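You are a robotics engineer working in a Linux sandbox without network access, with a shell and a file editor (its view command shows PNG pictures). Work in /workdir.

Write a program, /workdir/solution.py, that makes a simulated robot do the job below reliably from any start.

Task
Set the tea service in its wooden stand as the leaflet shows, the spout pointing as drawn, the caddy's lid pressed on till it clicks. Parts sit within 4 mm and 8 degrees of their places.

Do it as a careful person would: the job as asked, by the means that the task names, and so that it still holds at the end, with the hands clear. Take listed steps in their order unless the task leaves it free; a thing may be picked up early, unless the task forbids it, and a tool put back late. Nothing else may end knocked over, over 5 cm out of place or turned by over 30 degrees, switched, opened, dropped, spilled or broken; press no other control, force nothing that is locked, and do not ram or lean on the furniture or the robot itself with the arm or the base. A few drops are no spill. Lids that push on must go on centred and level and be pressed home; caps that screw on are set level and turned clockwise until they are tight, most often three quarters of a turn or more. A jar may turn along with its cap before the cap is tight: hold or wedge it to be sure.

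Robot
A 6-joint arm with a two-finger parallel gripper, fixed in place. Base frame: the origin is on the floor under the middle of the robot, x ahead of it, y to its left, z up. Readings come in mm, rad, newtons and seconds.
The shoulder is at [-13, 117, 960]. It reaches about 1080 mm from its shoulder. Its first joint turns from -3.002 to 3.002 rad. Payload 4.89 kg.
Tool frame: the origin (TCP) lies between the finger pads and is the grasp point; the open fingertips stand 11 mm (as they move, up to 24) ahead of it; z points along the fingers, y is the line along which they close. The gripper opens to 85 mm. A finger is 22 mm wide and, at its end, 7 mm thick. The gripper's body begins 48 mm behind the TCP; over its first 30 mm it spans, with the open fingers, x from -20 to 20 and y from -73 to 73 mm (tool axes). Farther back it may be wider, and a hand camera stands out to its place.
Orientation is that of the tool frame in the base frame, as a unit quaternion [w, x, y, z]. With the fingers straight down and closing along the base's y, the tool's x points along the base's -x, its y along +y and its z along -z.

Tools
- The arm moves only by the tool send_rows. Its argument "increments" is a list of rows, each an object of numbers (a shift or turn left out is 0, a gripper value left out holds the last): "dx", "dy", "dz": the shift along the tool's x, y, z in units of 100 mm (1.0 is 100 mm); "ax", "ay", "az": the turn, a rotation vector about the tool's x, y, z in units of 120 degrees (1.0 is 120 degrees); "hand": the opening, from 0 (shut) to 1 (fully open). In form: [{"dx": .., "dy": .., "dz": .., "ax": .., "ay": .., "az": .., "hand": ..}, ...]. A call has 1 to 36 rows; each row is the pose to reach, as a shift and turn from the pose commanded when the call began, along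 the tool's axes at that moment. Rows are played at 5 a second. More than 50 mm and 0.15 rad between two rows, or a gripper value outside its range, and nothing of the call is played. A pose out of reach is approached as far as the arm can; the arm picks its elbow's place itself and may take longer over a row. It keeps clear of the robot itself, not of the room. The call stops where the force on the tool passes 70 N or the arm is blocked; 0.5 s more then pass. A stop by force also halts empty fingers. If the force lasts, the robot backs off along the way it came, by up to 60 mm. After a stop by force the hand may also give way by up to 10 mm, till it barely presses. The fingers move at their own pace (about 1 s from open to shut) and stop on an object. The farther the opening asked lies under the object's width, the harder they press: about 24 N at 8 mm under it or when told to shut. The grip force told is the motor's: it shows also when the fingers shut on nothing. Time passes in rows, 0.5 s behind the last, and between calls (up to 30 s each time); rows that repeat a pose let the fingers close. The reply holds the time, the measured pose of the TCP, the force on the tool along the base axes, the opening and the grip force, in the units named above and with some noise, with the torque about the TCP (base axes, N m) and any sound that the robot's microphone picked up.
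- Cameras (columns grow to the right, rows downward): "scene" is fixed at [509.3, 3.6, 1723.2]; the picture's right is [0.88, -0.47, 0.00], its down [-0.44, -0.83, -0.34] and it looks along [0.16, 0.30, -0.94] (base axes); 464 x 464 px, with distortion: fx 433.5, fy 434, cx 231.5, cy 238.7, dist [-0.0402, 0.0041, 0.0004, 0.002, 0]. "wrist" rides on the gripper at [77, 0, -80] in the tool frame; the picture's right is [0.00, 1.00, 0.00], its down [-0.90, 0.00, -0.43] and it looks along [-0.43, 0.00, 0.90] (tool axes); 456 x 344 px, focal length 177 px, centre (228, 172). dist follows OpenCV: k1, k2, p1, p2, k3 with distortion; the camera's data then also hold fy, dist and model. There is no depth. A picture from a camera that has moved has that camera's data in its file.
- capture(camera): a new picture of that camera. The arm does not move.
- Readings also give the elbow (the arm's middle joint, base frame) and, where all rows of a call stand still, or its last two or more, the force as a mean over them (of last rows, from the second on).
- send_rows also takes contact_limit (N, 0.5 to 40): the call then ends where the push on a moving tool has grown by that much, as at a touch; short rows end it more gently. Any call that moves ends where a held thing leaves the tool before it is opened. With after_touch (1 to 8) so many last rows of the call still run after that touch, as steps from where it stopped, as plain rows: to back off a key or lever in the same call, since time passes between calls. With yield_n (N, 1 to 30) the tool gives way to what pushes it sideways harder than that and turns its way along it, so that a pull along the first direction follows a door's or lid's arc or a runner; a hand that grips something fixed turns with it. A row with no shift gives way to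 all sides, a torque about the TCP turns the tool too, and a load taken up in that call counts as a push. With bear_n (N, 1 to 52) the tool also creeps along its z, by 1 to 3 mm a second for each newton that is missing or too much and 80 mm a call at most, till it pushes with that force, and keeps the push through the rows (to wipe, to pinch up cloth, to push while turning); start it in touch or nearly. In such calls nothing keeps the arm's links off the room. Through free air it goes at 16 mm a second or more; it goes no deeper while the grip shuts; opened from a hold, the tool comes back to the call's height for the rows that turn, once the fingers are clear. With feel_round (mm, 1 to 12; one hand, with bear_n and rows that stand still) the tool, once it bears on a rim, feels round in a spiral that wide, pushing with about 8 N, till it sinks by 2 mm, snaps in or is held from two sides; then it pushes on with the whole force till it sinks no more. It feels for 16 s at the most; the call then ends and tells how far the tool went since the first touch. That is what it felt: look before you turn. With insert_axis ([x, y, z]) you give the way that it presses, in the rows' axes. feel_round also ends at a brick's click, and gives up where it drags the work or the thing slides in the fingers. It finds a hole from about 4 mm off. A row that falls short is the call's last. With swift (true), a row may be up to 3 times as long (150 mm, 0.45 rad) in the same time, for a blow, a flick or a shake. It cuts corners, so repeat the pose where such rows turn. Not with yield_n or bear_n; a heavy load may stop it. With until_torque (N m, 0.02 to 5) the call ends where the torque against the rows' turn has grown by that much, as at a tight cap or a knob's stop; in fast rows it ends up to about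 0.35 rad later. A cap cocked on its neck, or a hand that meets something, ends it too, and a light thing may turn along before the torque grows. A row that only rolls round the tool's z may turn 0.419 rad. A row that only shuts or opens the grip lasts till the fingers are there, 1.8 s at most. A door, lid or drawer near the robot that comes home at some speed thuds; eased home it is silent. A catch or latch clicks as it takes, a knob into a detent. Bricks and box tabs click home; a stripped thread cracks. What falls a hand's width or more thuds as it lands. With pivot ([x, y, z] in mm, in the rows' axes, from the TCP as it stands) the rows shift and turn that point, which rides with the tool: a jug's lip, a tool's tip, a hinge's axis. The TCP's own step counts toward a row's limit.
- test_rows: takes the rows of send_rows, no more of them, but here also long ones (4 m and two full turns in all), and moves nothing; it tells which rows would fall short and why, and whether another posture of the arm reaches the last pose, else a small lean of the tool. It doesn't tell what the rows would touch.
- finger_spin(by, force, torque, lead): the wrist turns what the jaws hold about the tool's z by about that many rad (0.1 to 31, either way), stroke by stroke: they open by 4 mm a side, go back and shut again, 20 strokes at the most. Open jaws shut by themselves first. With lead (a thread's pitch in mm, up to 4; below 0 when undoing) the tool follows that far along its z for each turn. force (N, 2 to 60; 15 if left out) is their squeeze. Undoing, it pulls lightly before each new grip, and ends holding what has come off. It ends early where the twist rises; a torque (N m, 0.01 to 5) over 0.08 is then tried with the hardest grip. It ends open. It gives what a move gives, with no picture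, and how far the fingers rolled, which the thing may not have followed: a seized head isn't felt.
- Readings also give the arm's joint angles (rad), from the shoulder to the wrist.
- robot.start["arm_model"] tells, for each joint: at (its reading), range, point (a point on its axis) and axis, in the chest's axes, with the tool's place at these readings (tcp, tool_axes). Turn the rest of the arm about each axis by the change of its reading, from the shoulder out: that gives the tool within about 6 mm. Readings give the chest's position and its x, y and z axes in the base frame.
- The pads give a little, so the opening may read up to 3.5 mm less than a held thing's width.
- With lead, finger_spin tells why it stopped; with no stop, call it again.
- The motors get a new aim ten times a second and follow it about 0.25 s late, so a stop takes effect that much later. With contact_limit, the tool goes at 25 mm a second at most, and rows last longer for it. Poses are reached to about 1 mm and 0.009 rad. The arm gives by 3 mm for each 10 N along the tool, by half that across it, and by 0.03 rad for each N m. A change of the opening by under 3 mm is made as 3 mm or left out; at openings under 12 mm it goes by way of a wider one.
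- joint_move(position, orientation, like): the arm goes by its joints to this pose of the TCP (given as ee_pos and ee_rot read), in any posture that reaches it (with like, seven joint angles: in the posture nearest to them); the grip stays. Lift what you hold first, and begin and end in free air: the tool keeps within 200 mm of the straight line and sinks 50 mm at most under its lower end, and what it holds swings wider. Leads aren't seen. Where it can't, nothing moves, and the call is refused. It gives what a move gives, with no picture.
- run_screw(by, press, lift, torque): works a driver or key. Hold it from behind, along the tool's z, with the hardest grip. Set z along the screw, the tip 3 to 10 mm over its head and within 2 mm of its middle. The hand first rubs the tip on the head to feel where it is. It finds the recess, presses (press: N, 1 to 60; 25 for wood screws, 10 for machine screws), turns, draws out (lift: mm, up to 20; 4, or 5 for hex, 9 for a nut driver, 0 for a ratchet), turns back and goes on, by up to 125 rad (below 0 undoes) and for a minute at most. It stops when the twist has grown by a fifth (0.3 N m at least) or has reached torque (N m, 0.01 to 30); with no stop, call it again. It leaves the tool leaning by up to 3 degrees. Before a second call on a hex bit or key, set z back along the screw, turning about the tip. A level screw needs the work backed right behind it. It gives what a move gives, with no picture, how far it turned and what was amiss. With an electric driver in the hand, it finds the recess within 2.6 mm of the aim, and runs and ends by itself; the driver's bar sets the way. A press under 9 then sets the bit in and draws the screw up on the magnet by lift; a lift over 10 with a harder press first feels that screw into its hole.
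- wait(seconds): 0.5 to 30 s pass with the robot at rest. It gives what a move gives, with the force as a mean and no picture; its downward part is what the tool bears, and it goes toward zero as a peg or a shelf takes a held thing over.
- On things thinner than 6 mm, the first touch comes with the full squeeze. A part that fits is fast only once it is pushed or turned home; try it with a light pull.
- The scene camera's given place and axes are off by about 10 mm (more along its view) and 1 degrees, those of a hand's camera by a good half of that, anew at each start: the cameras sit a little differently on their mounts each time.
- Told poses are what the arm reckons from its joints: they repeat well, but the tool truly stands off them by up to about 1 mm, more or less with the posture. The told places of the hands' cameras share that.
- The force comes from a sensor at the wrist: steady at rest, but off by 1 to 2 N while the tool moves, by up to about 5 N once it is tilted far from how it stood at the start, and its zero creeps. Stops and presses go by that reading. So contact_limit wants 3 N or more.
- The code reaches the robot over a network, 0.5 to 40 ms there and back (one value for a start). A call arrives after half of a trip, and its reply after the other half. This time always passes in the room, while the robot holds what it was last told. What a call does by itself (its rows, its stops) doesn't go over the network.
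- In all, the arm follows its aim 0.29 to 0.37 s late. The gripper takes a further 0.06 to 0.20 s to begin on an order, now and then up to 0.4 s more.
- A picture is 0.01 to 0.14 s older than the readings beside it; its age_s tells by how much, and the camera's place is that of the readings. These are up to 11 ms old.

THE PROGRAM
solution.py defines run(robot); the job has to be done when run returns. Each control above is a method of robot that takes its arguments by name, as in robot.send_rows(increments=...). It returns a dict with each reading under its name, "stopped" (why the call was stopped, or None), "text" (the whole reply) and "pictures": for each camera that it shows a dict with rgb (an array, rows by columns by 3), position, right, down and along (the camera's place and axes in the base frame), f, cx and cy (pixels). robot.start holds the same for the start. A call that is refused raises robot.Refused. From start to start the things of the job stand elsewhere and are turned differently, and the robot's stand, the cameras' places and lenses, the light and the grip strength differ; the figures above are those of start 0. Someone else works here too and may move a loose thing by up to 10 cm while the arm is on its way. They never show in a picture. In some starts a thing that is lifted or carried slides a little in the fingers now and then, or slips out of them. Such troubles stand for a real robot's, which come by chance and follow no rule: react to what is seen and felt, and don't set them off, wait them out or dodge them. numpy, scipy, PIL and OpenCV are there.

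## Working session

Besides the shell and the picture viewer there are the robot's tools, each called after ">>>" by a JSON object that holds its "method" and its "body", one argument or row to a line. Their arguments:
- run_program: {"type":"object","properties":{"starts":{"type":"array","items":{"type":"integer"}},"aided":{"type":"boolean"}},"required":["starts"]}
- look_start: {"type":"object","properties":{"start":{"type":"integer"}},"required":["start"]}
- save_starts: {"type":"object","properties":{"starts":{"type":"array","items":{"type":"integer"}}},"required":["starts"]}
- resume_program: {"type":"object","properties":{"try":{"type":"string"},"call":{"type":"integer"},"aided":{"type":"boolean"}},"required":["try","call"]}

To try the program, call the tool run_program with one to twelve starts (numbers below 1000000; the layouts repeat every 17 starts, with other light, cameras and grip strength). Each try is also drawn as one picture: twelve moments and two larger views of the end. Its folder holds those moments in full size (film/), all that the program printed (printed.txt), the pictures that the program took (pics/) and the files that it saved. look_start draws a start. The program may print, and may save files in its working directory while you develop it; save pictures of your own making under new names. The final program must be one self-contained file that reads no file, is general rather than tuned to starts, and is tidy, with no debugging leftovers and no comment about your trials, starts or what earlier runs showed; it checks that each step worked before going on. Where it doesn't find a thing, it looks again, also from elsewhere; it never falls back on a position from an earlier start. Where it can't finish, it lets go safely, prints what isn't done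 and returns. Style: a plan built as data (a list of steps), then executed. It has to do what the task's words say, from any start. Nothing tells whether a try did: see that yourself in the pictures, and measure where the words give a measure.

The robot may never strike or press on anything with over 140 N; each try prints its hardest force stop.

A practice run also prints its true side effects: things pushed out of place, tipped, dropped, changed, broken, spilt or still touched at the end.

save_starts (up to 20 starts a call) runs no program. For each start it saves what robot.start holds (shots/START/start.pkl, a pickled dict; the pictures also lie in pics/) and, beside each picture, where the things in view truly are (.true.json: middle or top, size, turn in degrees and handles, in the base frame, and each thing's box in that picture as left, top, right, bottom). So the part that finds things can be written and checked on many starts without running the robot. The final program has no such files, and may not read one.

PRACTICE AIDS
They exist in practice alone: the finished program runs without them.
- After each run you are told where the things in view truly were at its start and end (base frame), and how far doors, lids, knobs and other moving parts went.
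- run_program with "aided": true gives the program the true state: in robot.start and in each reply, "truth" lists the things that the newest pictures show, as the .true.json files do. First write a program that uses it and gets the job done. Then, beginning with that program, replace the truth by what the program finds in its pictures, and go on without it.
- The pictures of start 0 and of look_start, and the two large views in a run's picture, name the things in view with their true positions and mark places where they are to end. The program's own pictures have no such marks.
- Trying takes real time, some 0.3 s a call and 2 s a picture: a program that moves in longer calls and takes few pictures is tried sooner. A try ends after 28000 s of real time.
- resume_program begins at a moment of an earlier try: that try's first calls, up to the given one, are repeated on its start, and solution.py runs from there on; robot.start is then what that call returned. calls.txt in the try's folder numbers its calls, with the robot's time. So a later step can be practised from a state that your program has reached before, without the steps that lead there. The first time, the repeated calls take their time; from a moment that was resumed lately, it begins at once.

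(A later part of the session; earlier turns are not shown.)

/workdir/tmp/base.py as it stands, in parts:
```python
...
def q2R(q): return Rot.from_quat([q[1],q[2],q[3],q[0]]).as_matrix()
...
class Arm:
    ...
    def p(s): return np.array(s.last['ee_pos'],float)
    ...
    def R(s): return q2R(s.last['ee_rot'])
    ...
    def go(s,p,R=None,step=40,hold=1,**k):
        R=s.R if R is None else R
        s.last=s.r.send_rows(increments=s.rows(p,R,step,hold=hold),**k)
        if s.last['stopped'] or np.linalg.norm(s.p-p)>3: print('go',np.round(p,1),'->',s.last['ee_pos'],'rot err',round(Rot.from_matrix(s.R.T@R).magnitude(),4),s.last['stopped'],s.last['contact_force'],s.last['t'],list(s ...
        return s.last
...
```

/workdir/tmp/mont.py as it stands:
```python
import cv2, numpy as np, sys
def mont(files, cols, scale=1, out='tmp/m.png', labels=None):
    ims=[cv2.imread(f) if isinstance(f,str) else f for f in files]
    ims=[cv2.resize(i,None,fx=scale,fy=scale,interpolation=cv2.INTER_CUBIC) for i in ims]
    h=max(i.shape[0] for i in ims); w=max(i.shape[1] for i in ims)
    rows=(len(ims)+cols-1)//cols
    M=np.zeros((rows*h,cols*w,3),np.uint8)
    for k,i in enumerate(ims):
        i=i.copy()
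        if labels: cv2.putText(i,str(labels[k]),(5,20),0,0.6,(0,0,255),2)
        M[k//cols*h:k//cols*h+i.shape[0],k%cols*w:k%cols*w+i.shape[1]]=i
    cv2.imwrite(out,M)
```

View /workdir/tmp/m1.png

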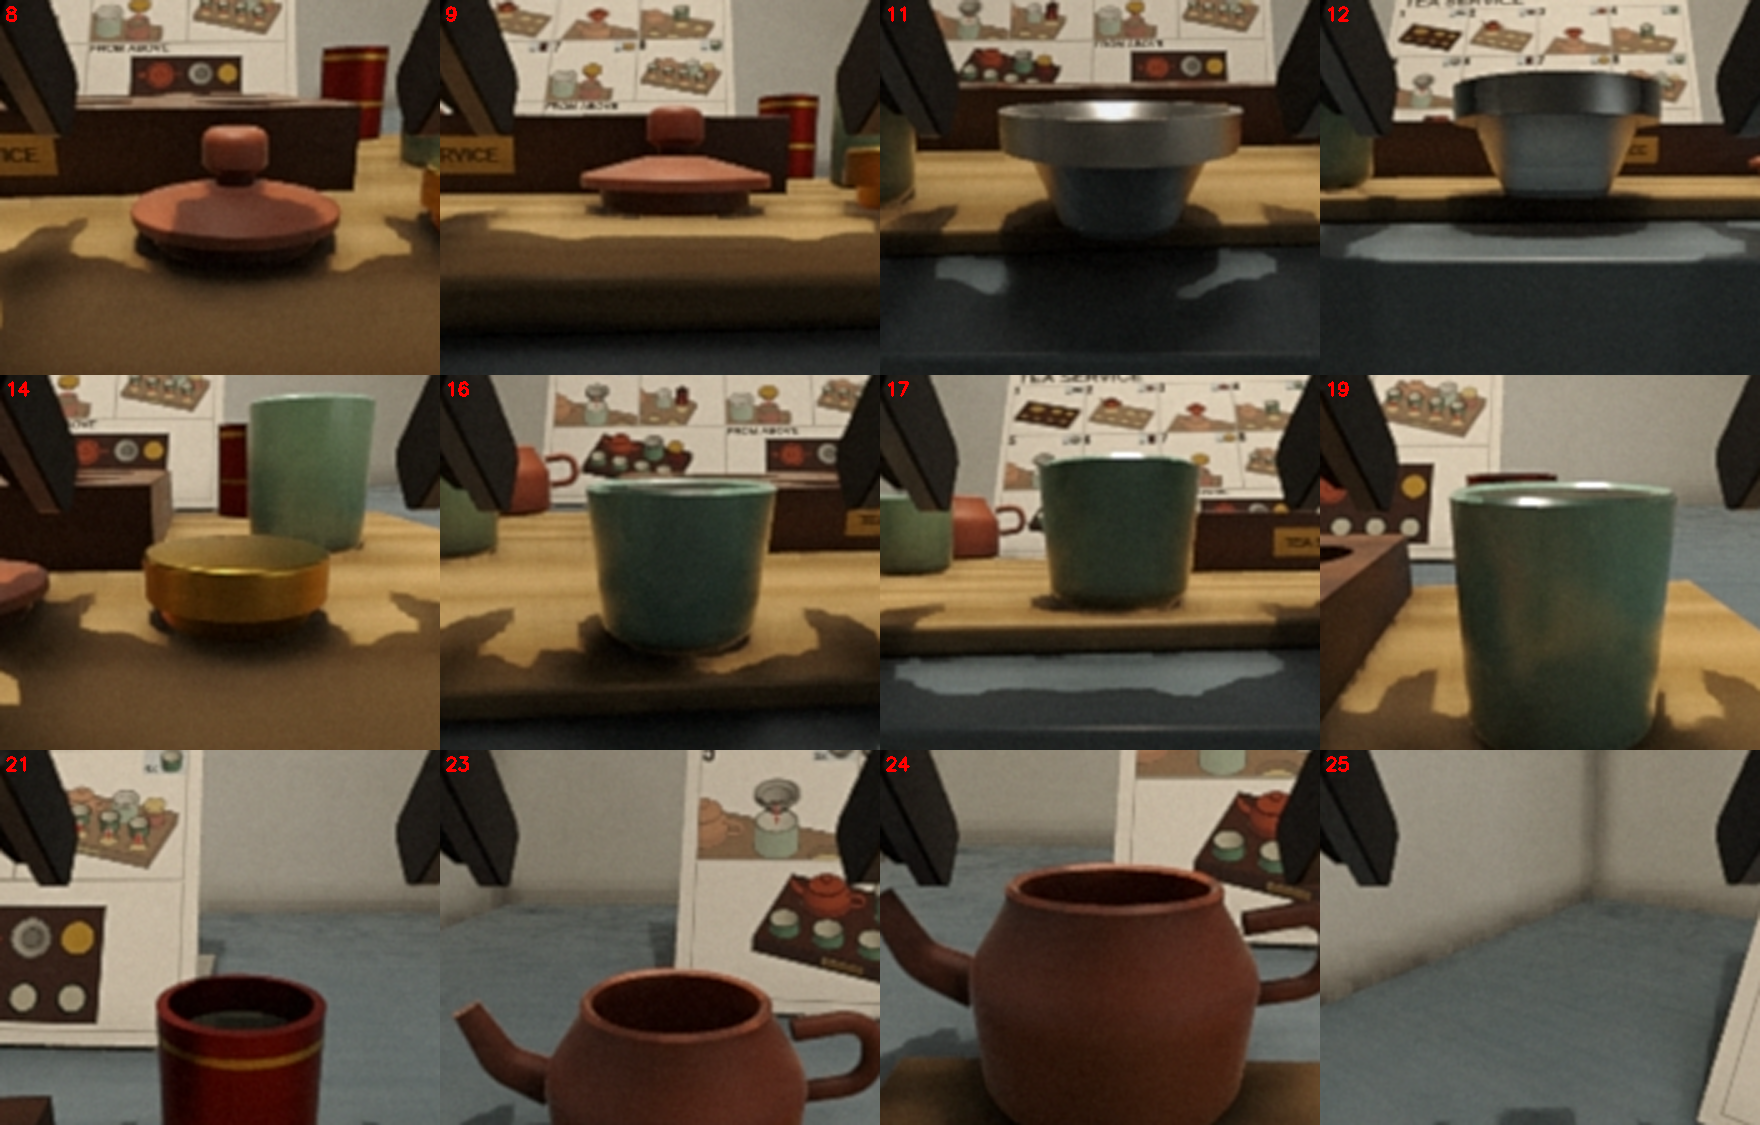

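View /workdir/tmp/m0.png

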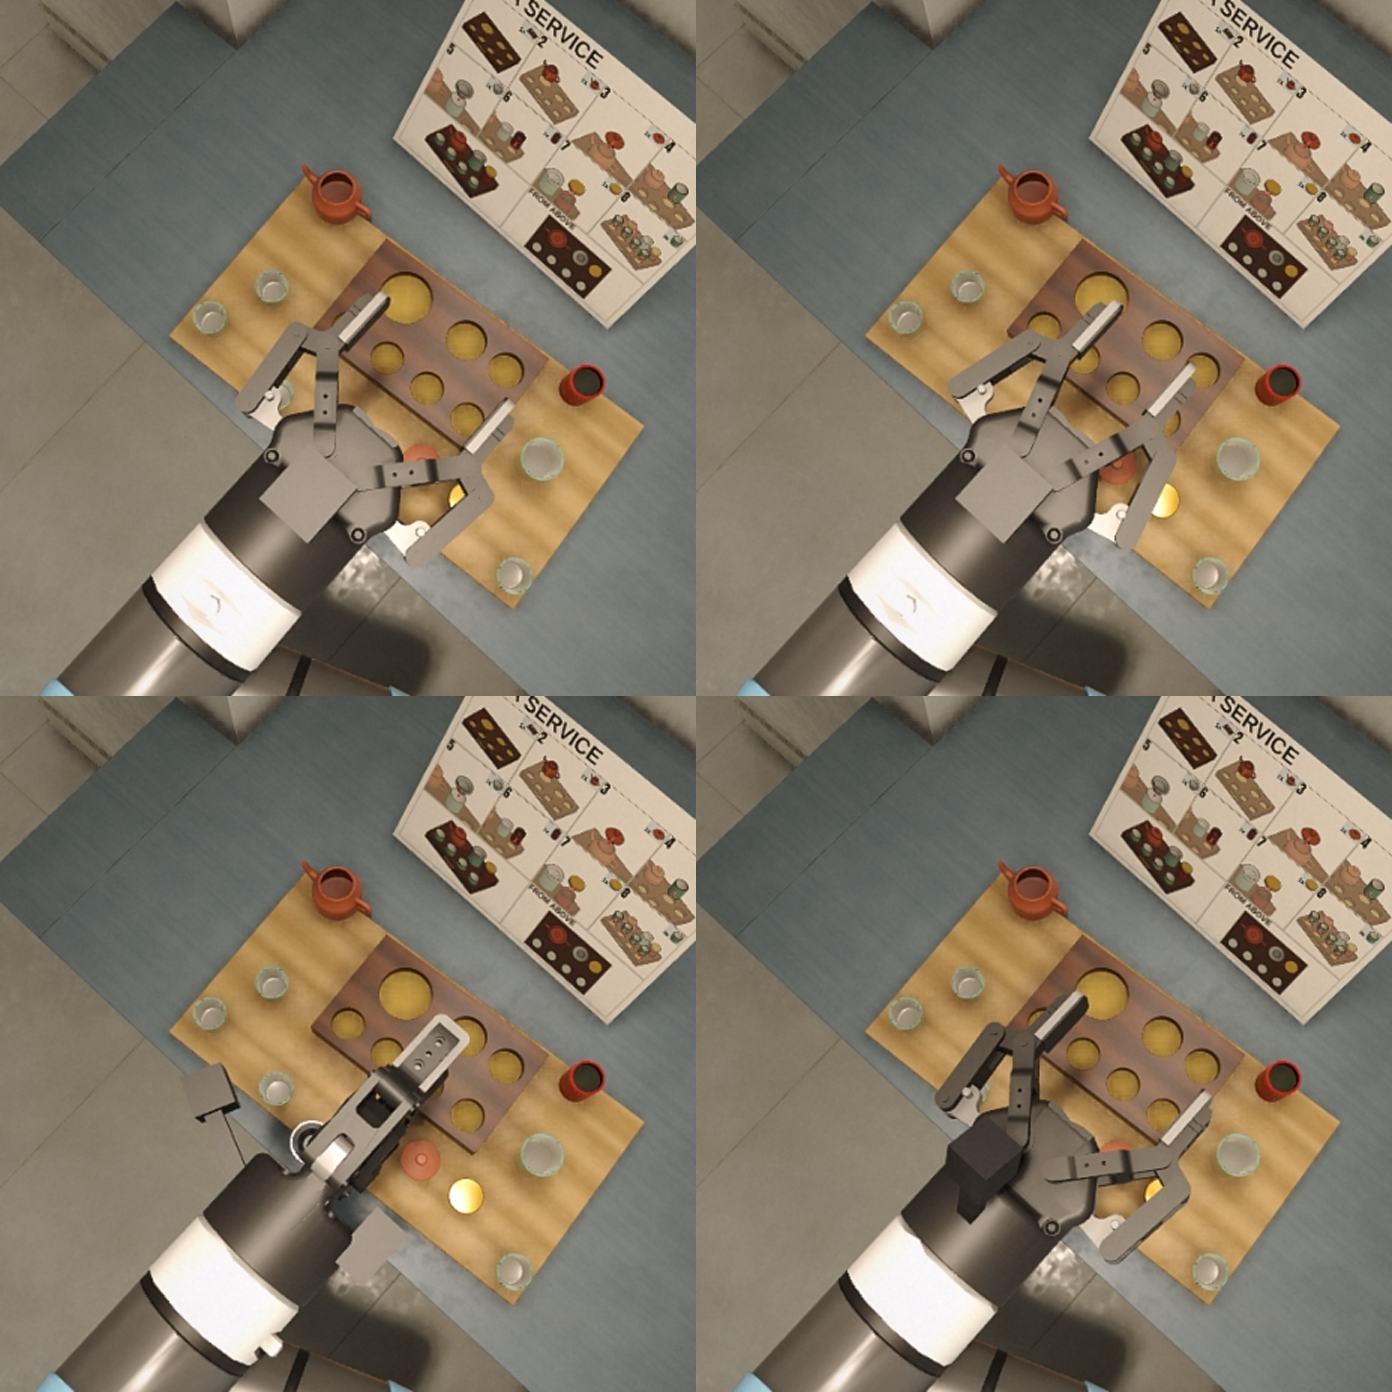

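```bash
cd /workdir; cat > tmp/rect.py <<'E'
import sys,pickle; sys.path.insert(0,'tmp')
from mont import *
from base import *
def proj(p,X):
    Rc=np.array([p['right'],p['down'],p['along']]); Y=(X-p['position'])@Rc.T
    x=Y[...,0]/Y[...,2]; y=Y[...,1]/Y[...,2]
    if 'dist' in p:
        k1,k2,p1,p2,k3=p['dist']; r=x*x+y*y; g=1+k1*r+k2*r*r
        x,y=x*g+2*p1*x*y+p2*(r+2*x*x), y*g+p1*(r+2*y*y)+2*p2*x*y
    return np.stack([x*p['f']+p['cx'],y*p.get('fy',p['f'])+p['cy']],-1)
L=pickle.load(open('runs/005_start6/log.pkl','rb'))
out=[]
for i,ax in [(30,0),(26,1),(27,1)]:
    l=L[i]; R=q2R(l['state']['ee_rot']); t=np.array(l['state']['ee_pos'])
    a,z=np.meshgrid(np.arange(-110,110,.4),np.arange(-220,40,.4))
    X=t+a[...,None]*R[:,ax]+z[...,None]*R[:,2]
    uv=proj(l['pictures']['scene'],X).astype(np.float32)
    im=cv2.remap(l['pictures']['scene']['rgb'][...,::-1].copy(),uv[...,0],uv[...,1],cv2.INTER_CUBIC)
    for v in range(-100,101,20): cv2.line(im,(int((v+110)/.4),0),(int((v+110)/.4),650),(0,255,0),1); cv2.putText(im,str(v),(int((v+110)/.4),12),0,.4,(0,0,255))
    for v in range(-200,41,20): cv2.line(im,(0,int((v+220)/.4)),(550,int((v+220)/.4)),(0,255,0),1); cv2.putText(im,str(v),(0,int((v+220)/.4)),0,.4,(0,0,255))
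    out.append(im)
mont(out,3,1,'tmp/m0.png')
E
python3 tmp/rect.py
```

```text
(no output)
```

View /workdir/tmp/m0.png

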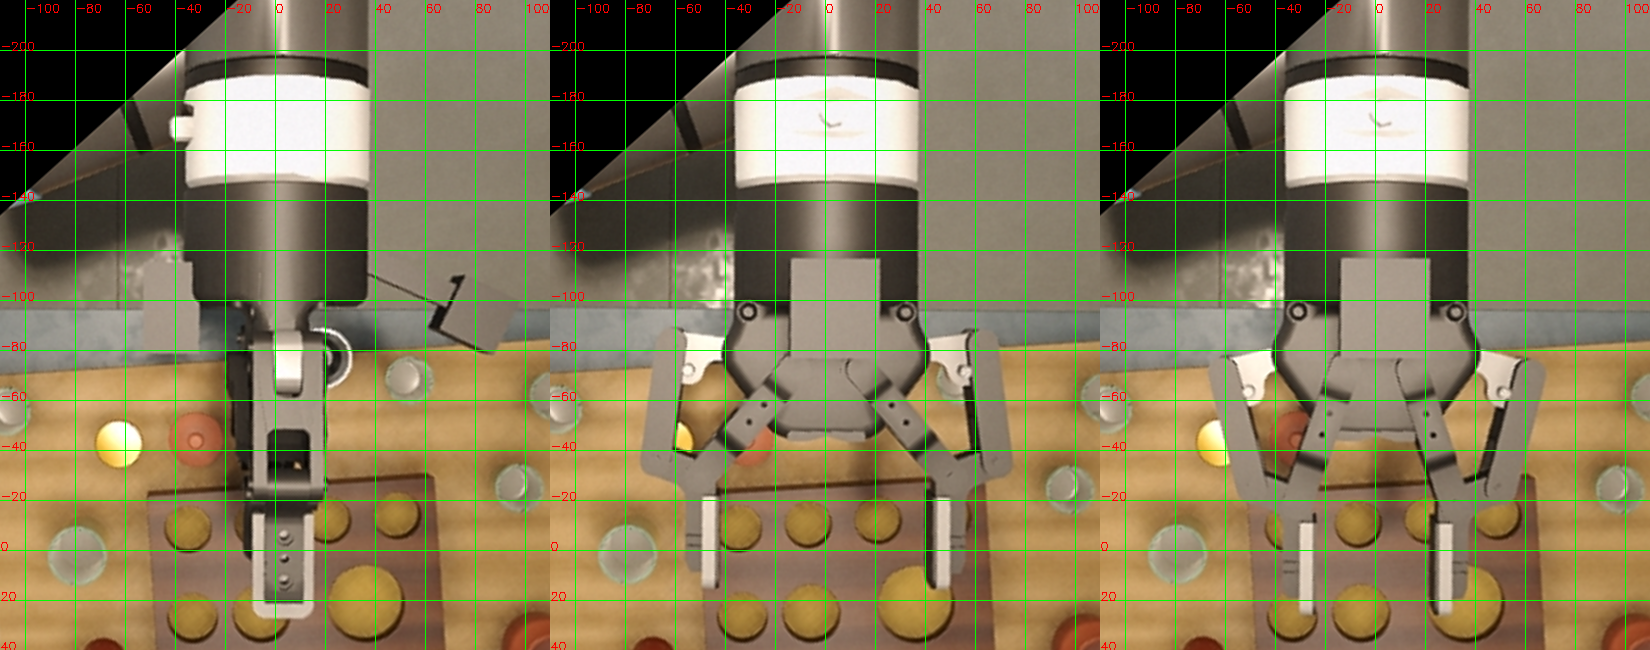

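```bash
cd /workdir
cat > tmp/r2.py <<'E'
import sys,pickle; sys.path.insert(0,'tmp')
from mont import *
from base import *
exec(open('tmp/rect.py').read().split('L=pickle')[0])
L=pickle.load(open('runs/004_start6/log.pkl','rb'))
out=[]
R=Rot.from_euler('z',-86,degrees=True).as_matrix(); t=np.array([757,324,776.])
for i in (1,3):
    l=L[i]
    a,b=np.meshgrid(np.arange(-160,160,.4),np.arange(100,-100,-.4))
    X=t+a[...,None]*R[:,0]+b[...,None]*R[:,1]
    uv=proj(l['pictures']['wrist'],X).astype(np.float32)
    im=cv2.remap(l['pictures']['wrist']['rgb'][...,::-1].copy(),uv[...,0],uv[...,1],cv2.INTER_CUBIC)
    im=(255*(im/255)**.6).astype(np.uint8)
    for v in range(-140,141,20): cv2.line(im,(int((v+160)/.4),0),(int((v+160)/.4),650),(0,255,0),1); cv2.putText(im,str(v),(int((v+160)/.4),12),0,.4,(0,0,255))
    for v in range(-80,81,20): cv2.line(im,(0,int((100-v)/.4)),(800,int((100-v)/.4)),(0,255,0),1); cv2.putText(im,str(v),(0,int((100-v)/.4)),0,.4,(0,0,255))
    out.append(im)
mont(out,2,1,'tmp/m0.png')
E
python3 tmp/r2.py
```

```text
(no output)
```

View /workdir/tmp/m0.png

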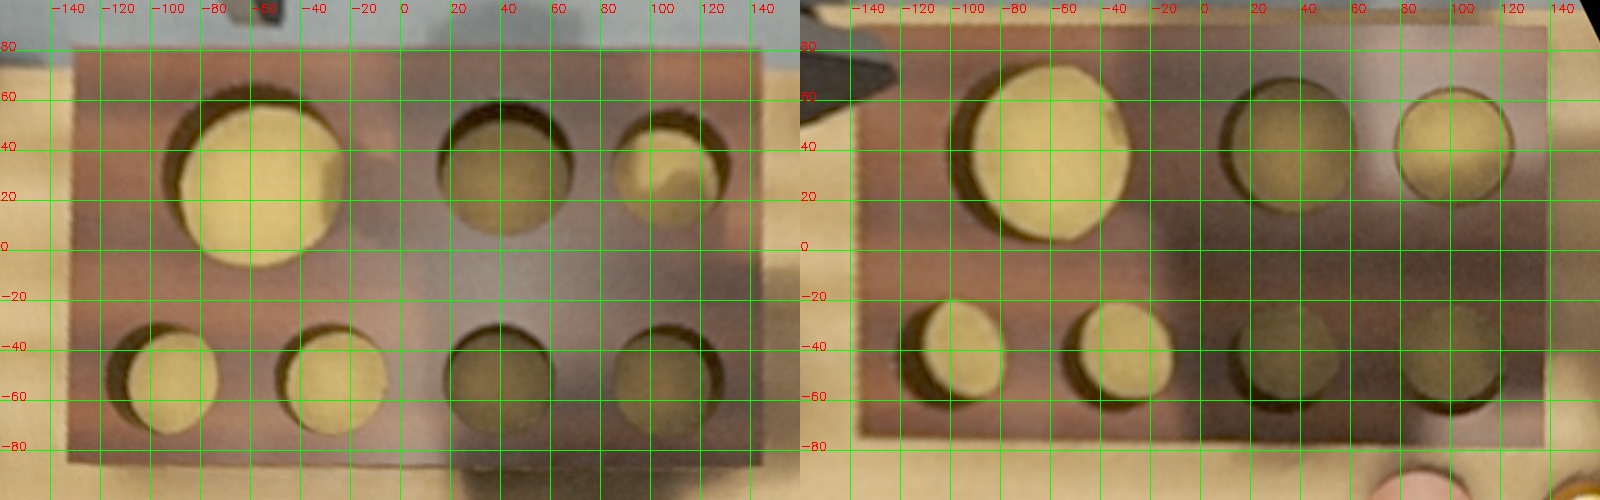

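```bash
cd /workdir; cat > tmp/c1.py <<'E'
import sys,pickle; sys.path.insert(0,'tmp')
from mont import *
out=[]
def chroma(rgb):
    f=cv2.GaussianBlur(rgb.astype(np.float32),(0,0),.7)+3
    c=f/f.mean(-1,keepdims=True)
    return np.clip(128+(c-1)*220,0,255).astype(np.uint8)[...,::-1]
for s in (1,5,7,12,14,15):
    d=pickle.load(open(f'shots/{s}/start.pkl','rb'))
    out.append(chroma(d['pictures']['wrist']['rgb']))
L=pickle.load(open('runs/004_start6/log.pkl','rb'))
for i in (0,2,8): out.append(chroma(L[i]['pictures']['wrist']['rgb']))
mont(out,3,1.2,'tmp/m0.png')
E
python3 tmp/c1.py
```

```text
(no output)
```

View /workdir/tmp/m0.png

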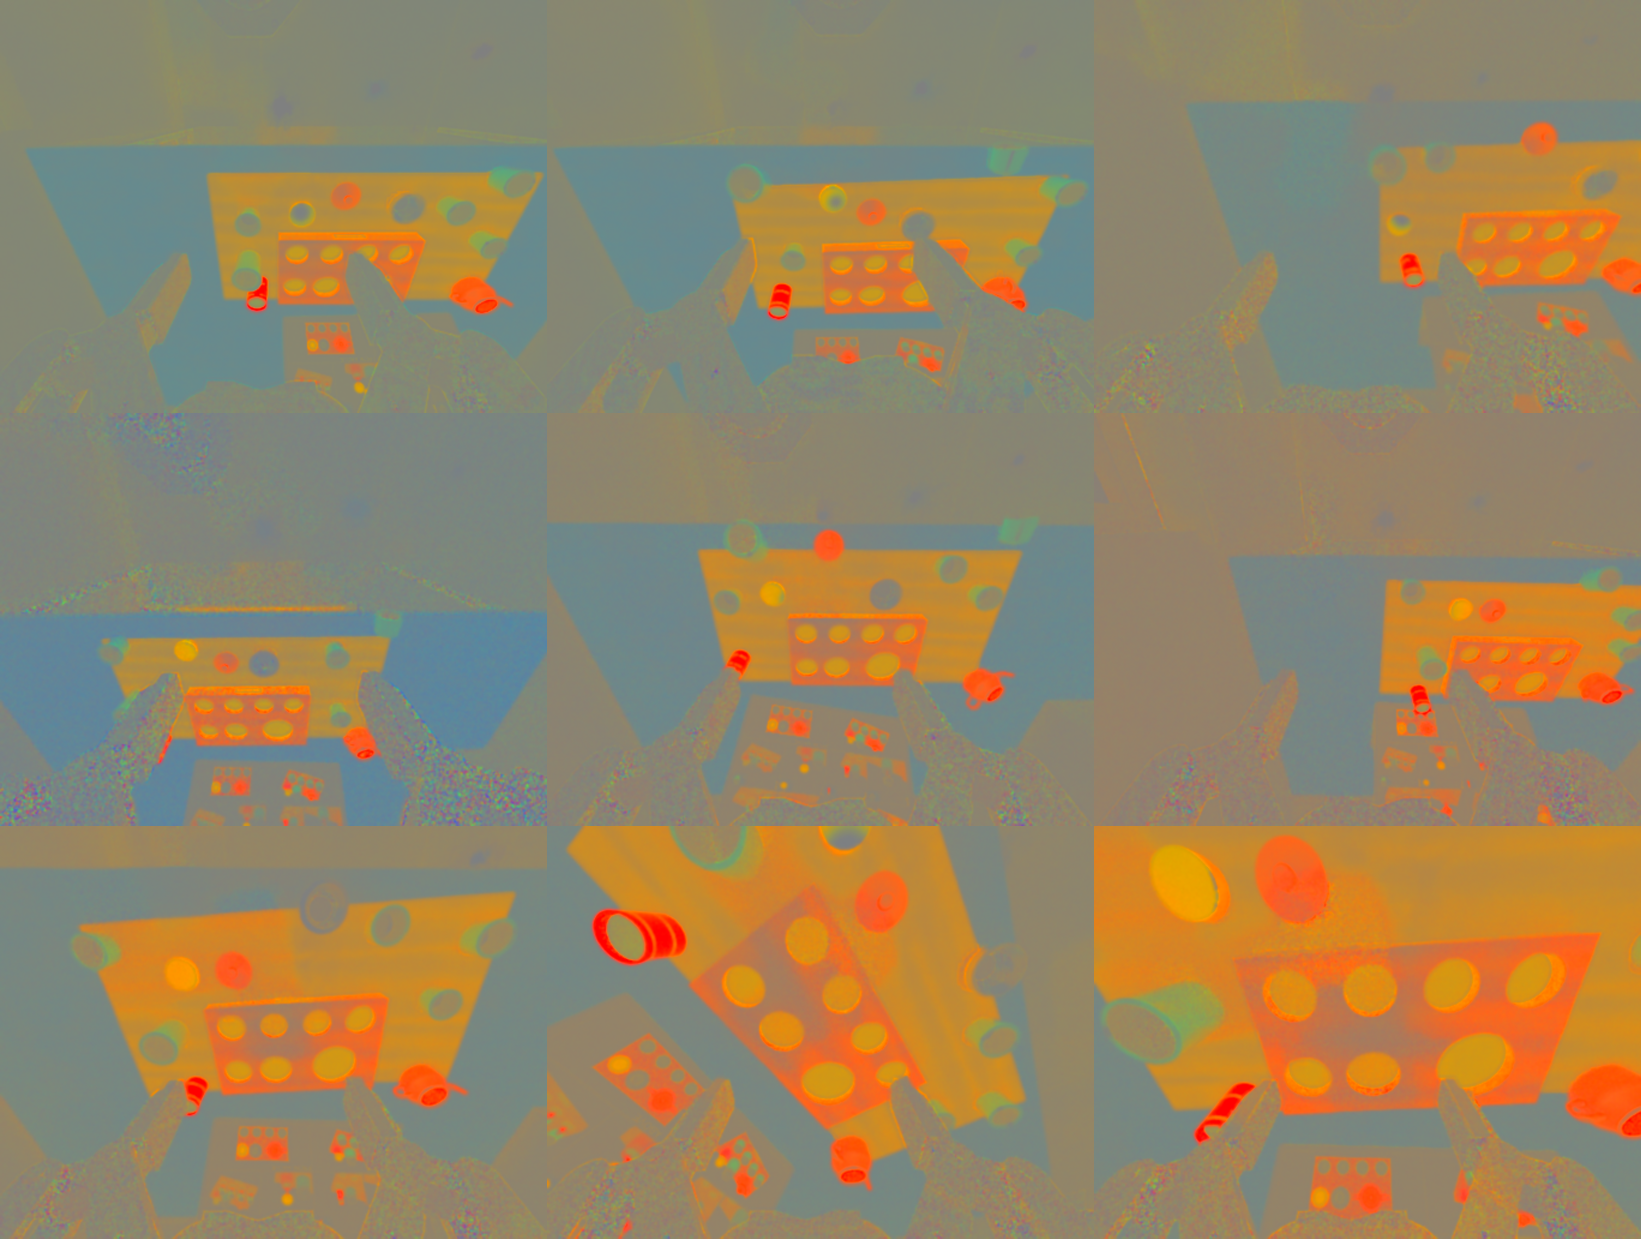

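```bash
cd /workdir; cat > tmp/collect.py <<'E'
import numpy as np, pickle
from scipy.spatial.transform import Rotation as Rot
def q2R(q): return Rot.from_quat([q[1],q[2],q[3],q[0]]).as_matrix()
DOWN=np.diag([-1.,1,-1])
def down(yaw=0,lean=0,lean_dir=None):
    lean_dir=yaw if lean_dir is None else lean_dir
    R=Rot.from_euler('z',yaw,degrees=True).as_matrix()@DOWN
    a=np.radians(lean_dir); ax=np.array([np.sin(a),-np.cos(a),0])
    return Rot.from_rotvec(ax*np.radians(lean)).as_matrix()@R
def reach(p,R):
    W=p-242*R[:,2]-[60,0,960]
    q1=np.arctan2(W[1],W[0])-np.arcsin(133.8/np.hypot(*W[:2]))
    n=np.array([-np.sin(q1),np.cos(q1),0]); a=np.cross(R[:,2],n); a/=np.linalg.norm(a)
    w=W-100*a-133.8*n
    return np.linalg.norm(w)
class Arm:
    def __init__(s,robot):
        s.r=robot; s.last=robot.start; s.hand=1.0; s.log=[]; s.cp=s.p; s.cR=s.R; s.err=[]
    @property
    def p(s): return np.array(s.last['ee_pos'],float)
    @property
    def R(s): return q2R(s.last['ee_rot'])
    def go(s,p,R=None,step=45,hold=1):
        R=s.cR if R is None else R; p=np.array(p,float)
        d=s.cR.T@(p-s.cp); w=Rot.from_matrix(s.cR.T@R).as_rotvec()
        n=int(max(1,np.ceil(np.linalg.norm(d)/step),np.ceil(np.linalg.norm(w)/.14)))
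        fr=list(np.arange(1,n+1)/n)+[1]*hold
        rows=[dict(zip(['dx','dy','dz','ax','ay','az','hand'],map(float,[*(d*f/100),*(w*f/np.radians(120)),s.hand]))) for f in fr]
        s.last=s.r.send_rows(increments=rows); s.cp,s.cR=p,R
        s.err.append([*(s.p-p),*Rot.from_matrix(s.R@R.T).as_rotvec()*1000])
        if s.last['stopped'] or np.linalg.norm(s.p-p)>3: print('go',p,s.last['text']); s.cp,s.cR=s.p,s.R
    def look(s,target,yaw,lean,dist,tag,zmin=865):
        target=np.array(target,float)
        for extra in range(0,60,5):
            out=np.degrees(np.arctan2(target[1],target[0]-60)); a=np.radians(out)
            R=Rot.from_rotvec(np.array([np.sin(a),-np.cos(a),0])*np.radians(extra)).as_matrix()@down(yaw,lean)
            p=target-R@[15-0.2*(dist-100),0,dist]
            if p[2]<zmin: p=p-R[:,2]*(zmin-p[2])/-R[2,2]
            if reach(p,R)<790: break
        s.go(p,R); s.snap(tag)
    def snap(s,tag='',cam='wrist'):
        r=dict(s.r.capture(camera=cam)); r['tag']=tag; r['state']={k:v for k,v in s.last.items() if k not in ('pictures','text')}
        s.log.append(r)
def run(robot):
    A=Arm(robot)
    A.go([580,250,1120],down(0)); A.snap('high')
    T={}
    for t in robot.start['truth']+A.log[0]['truth']: T[(t['name'],tuple(t['centre']))]=t
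    S=np.array([t['centre'] for t in T.values() if 'stand' in t['name']][0])+[0,0,16]
    A.look(S+[-110,-200,0],-30,0,210,'survey')
    A.look(S+[10,-200,0],-30,15,210,'survey')
    A.look(S,-80,20,150,'cal')
    A.look(S,-20,-12,150,'cal')
    A.look(S,0,25,150,'cal')
    A.look(S,100,20,150,'cal')
    A.look(S,60,-12,150,'cal')
    A.look(S+[10,220,0],30,15,210,'survey')
    A.look(S+[-110,220,0],30,0,210,'survey')
    for t in sorted(T.values(),key=lambda t:-t['centre'][1]):
        if 'stand' in t['name'] or 'board' in t['name'] or 'tea' not in t['name'] and 'caddy' not in t['name']: continue
        A.look(t['centre'],50,10,110,t['name']); A.look(t['centre'],-40,10,110,t['name'])
    A.go([500,250,1000],down(0))
    pickle.dump(dict(log=A.log,err=np.array(A.err),truth=list(T.values()),start=robot.start),open('log.pkl','wb'))
E
cp tmp/collect.py solution.py
```

```text
(no output)
```

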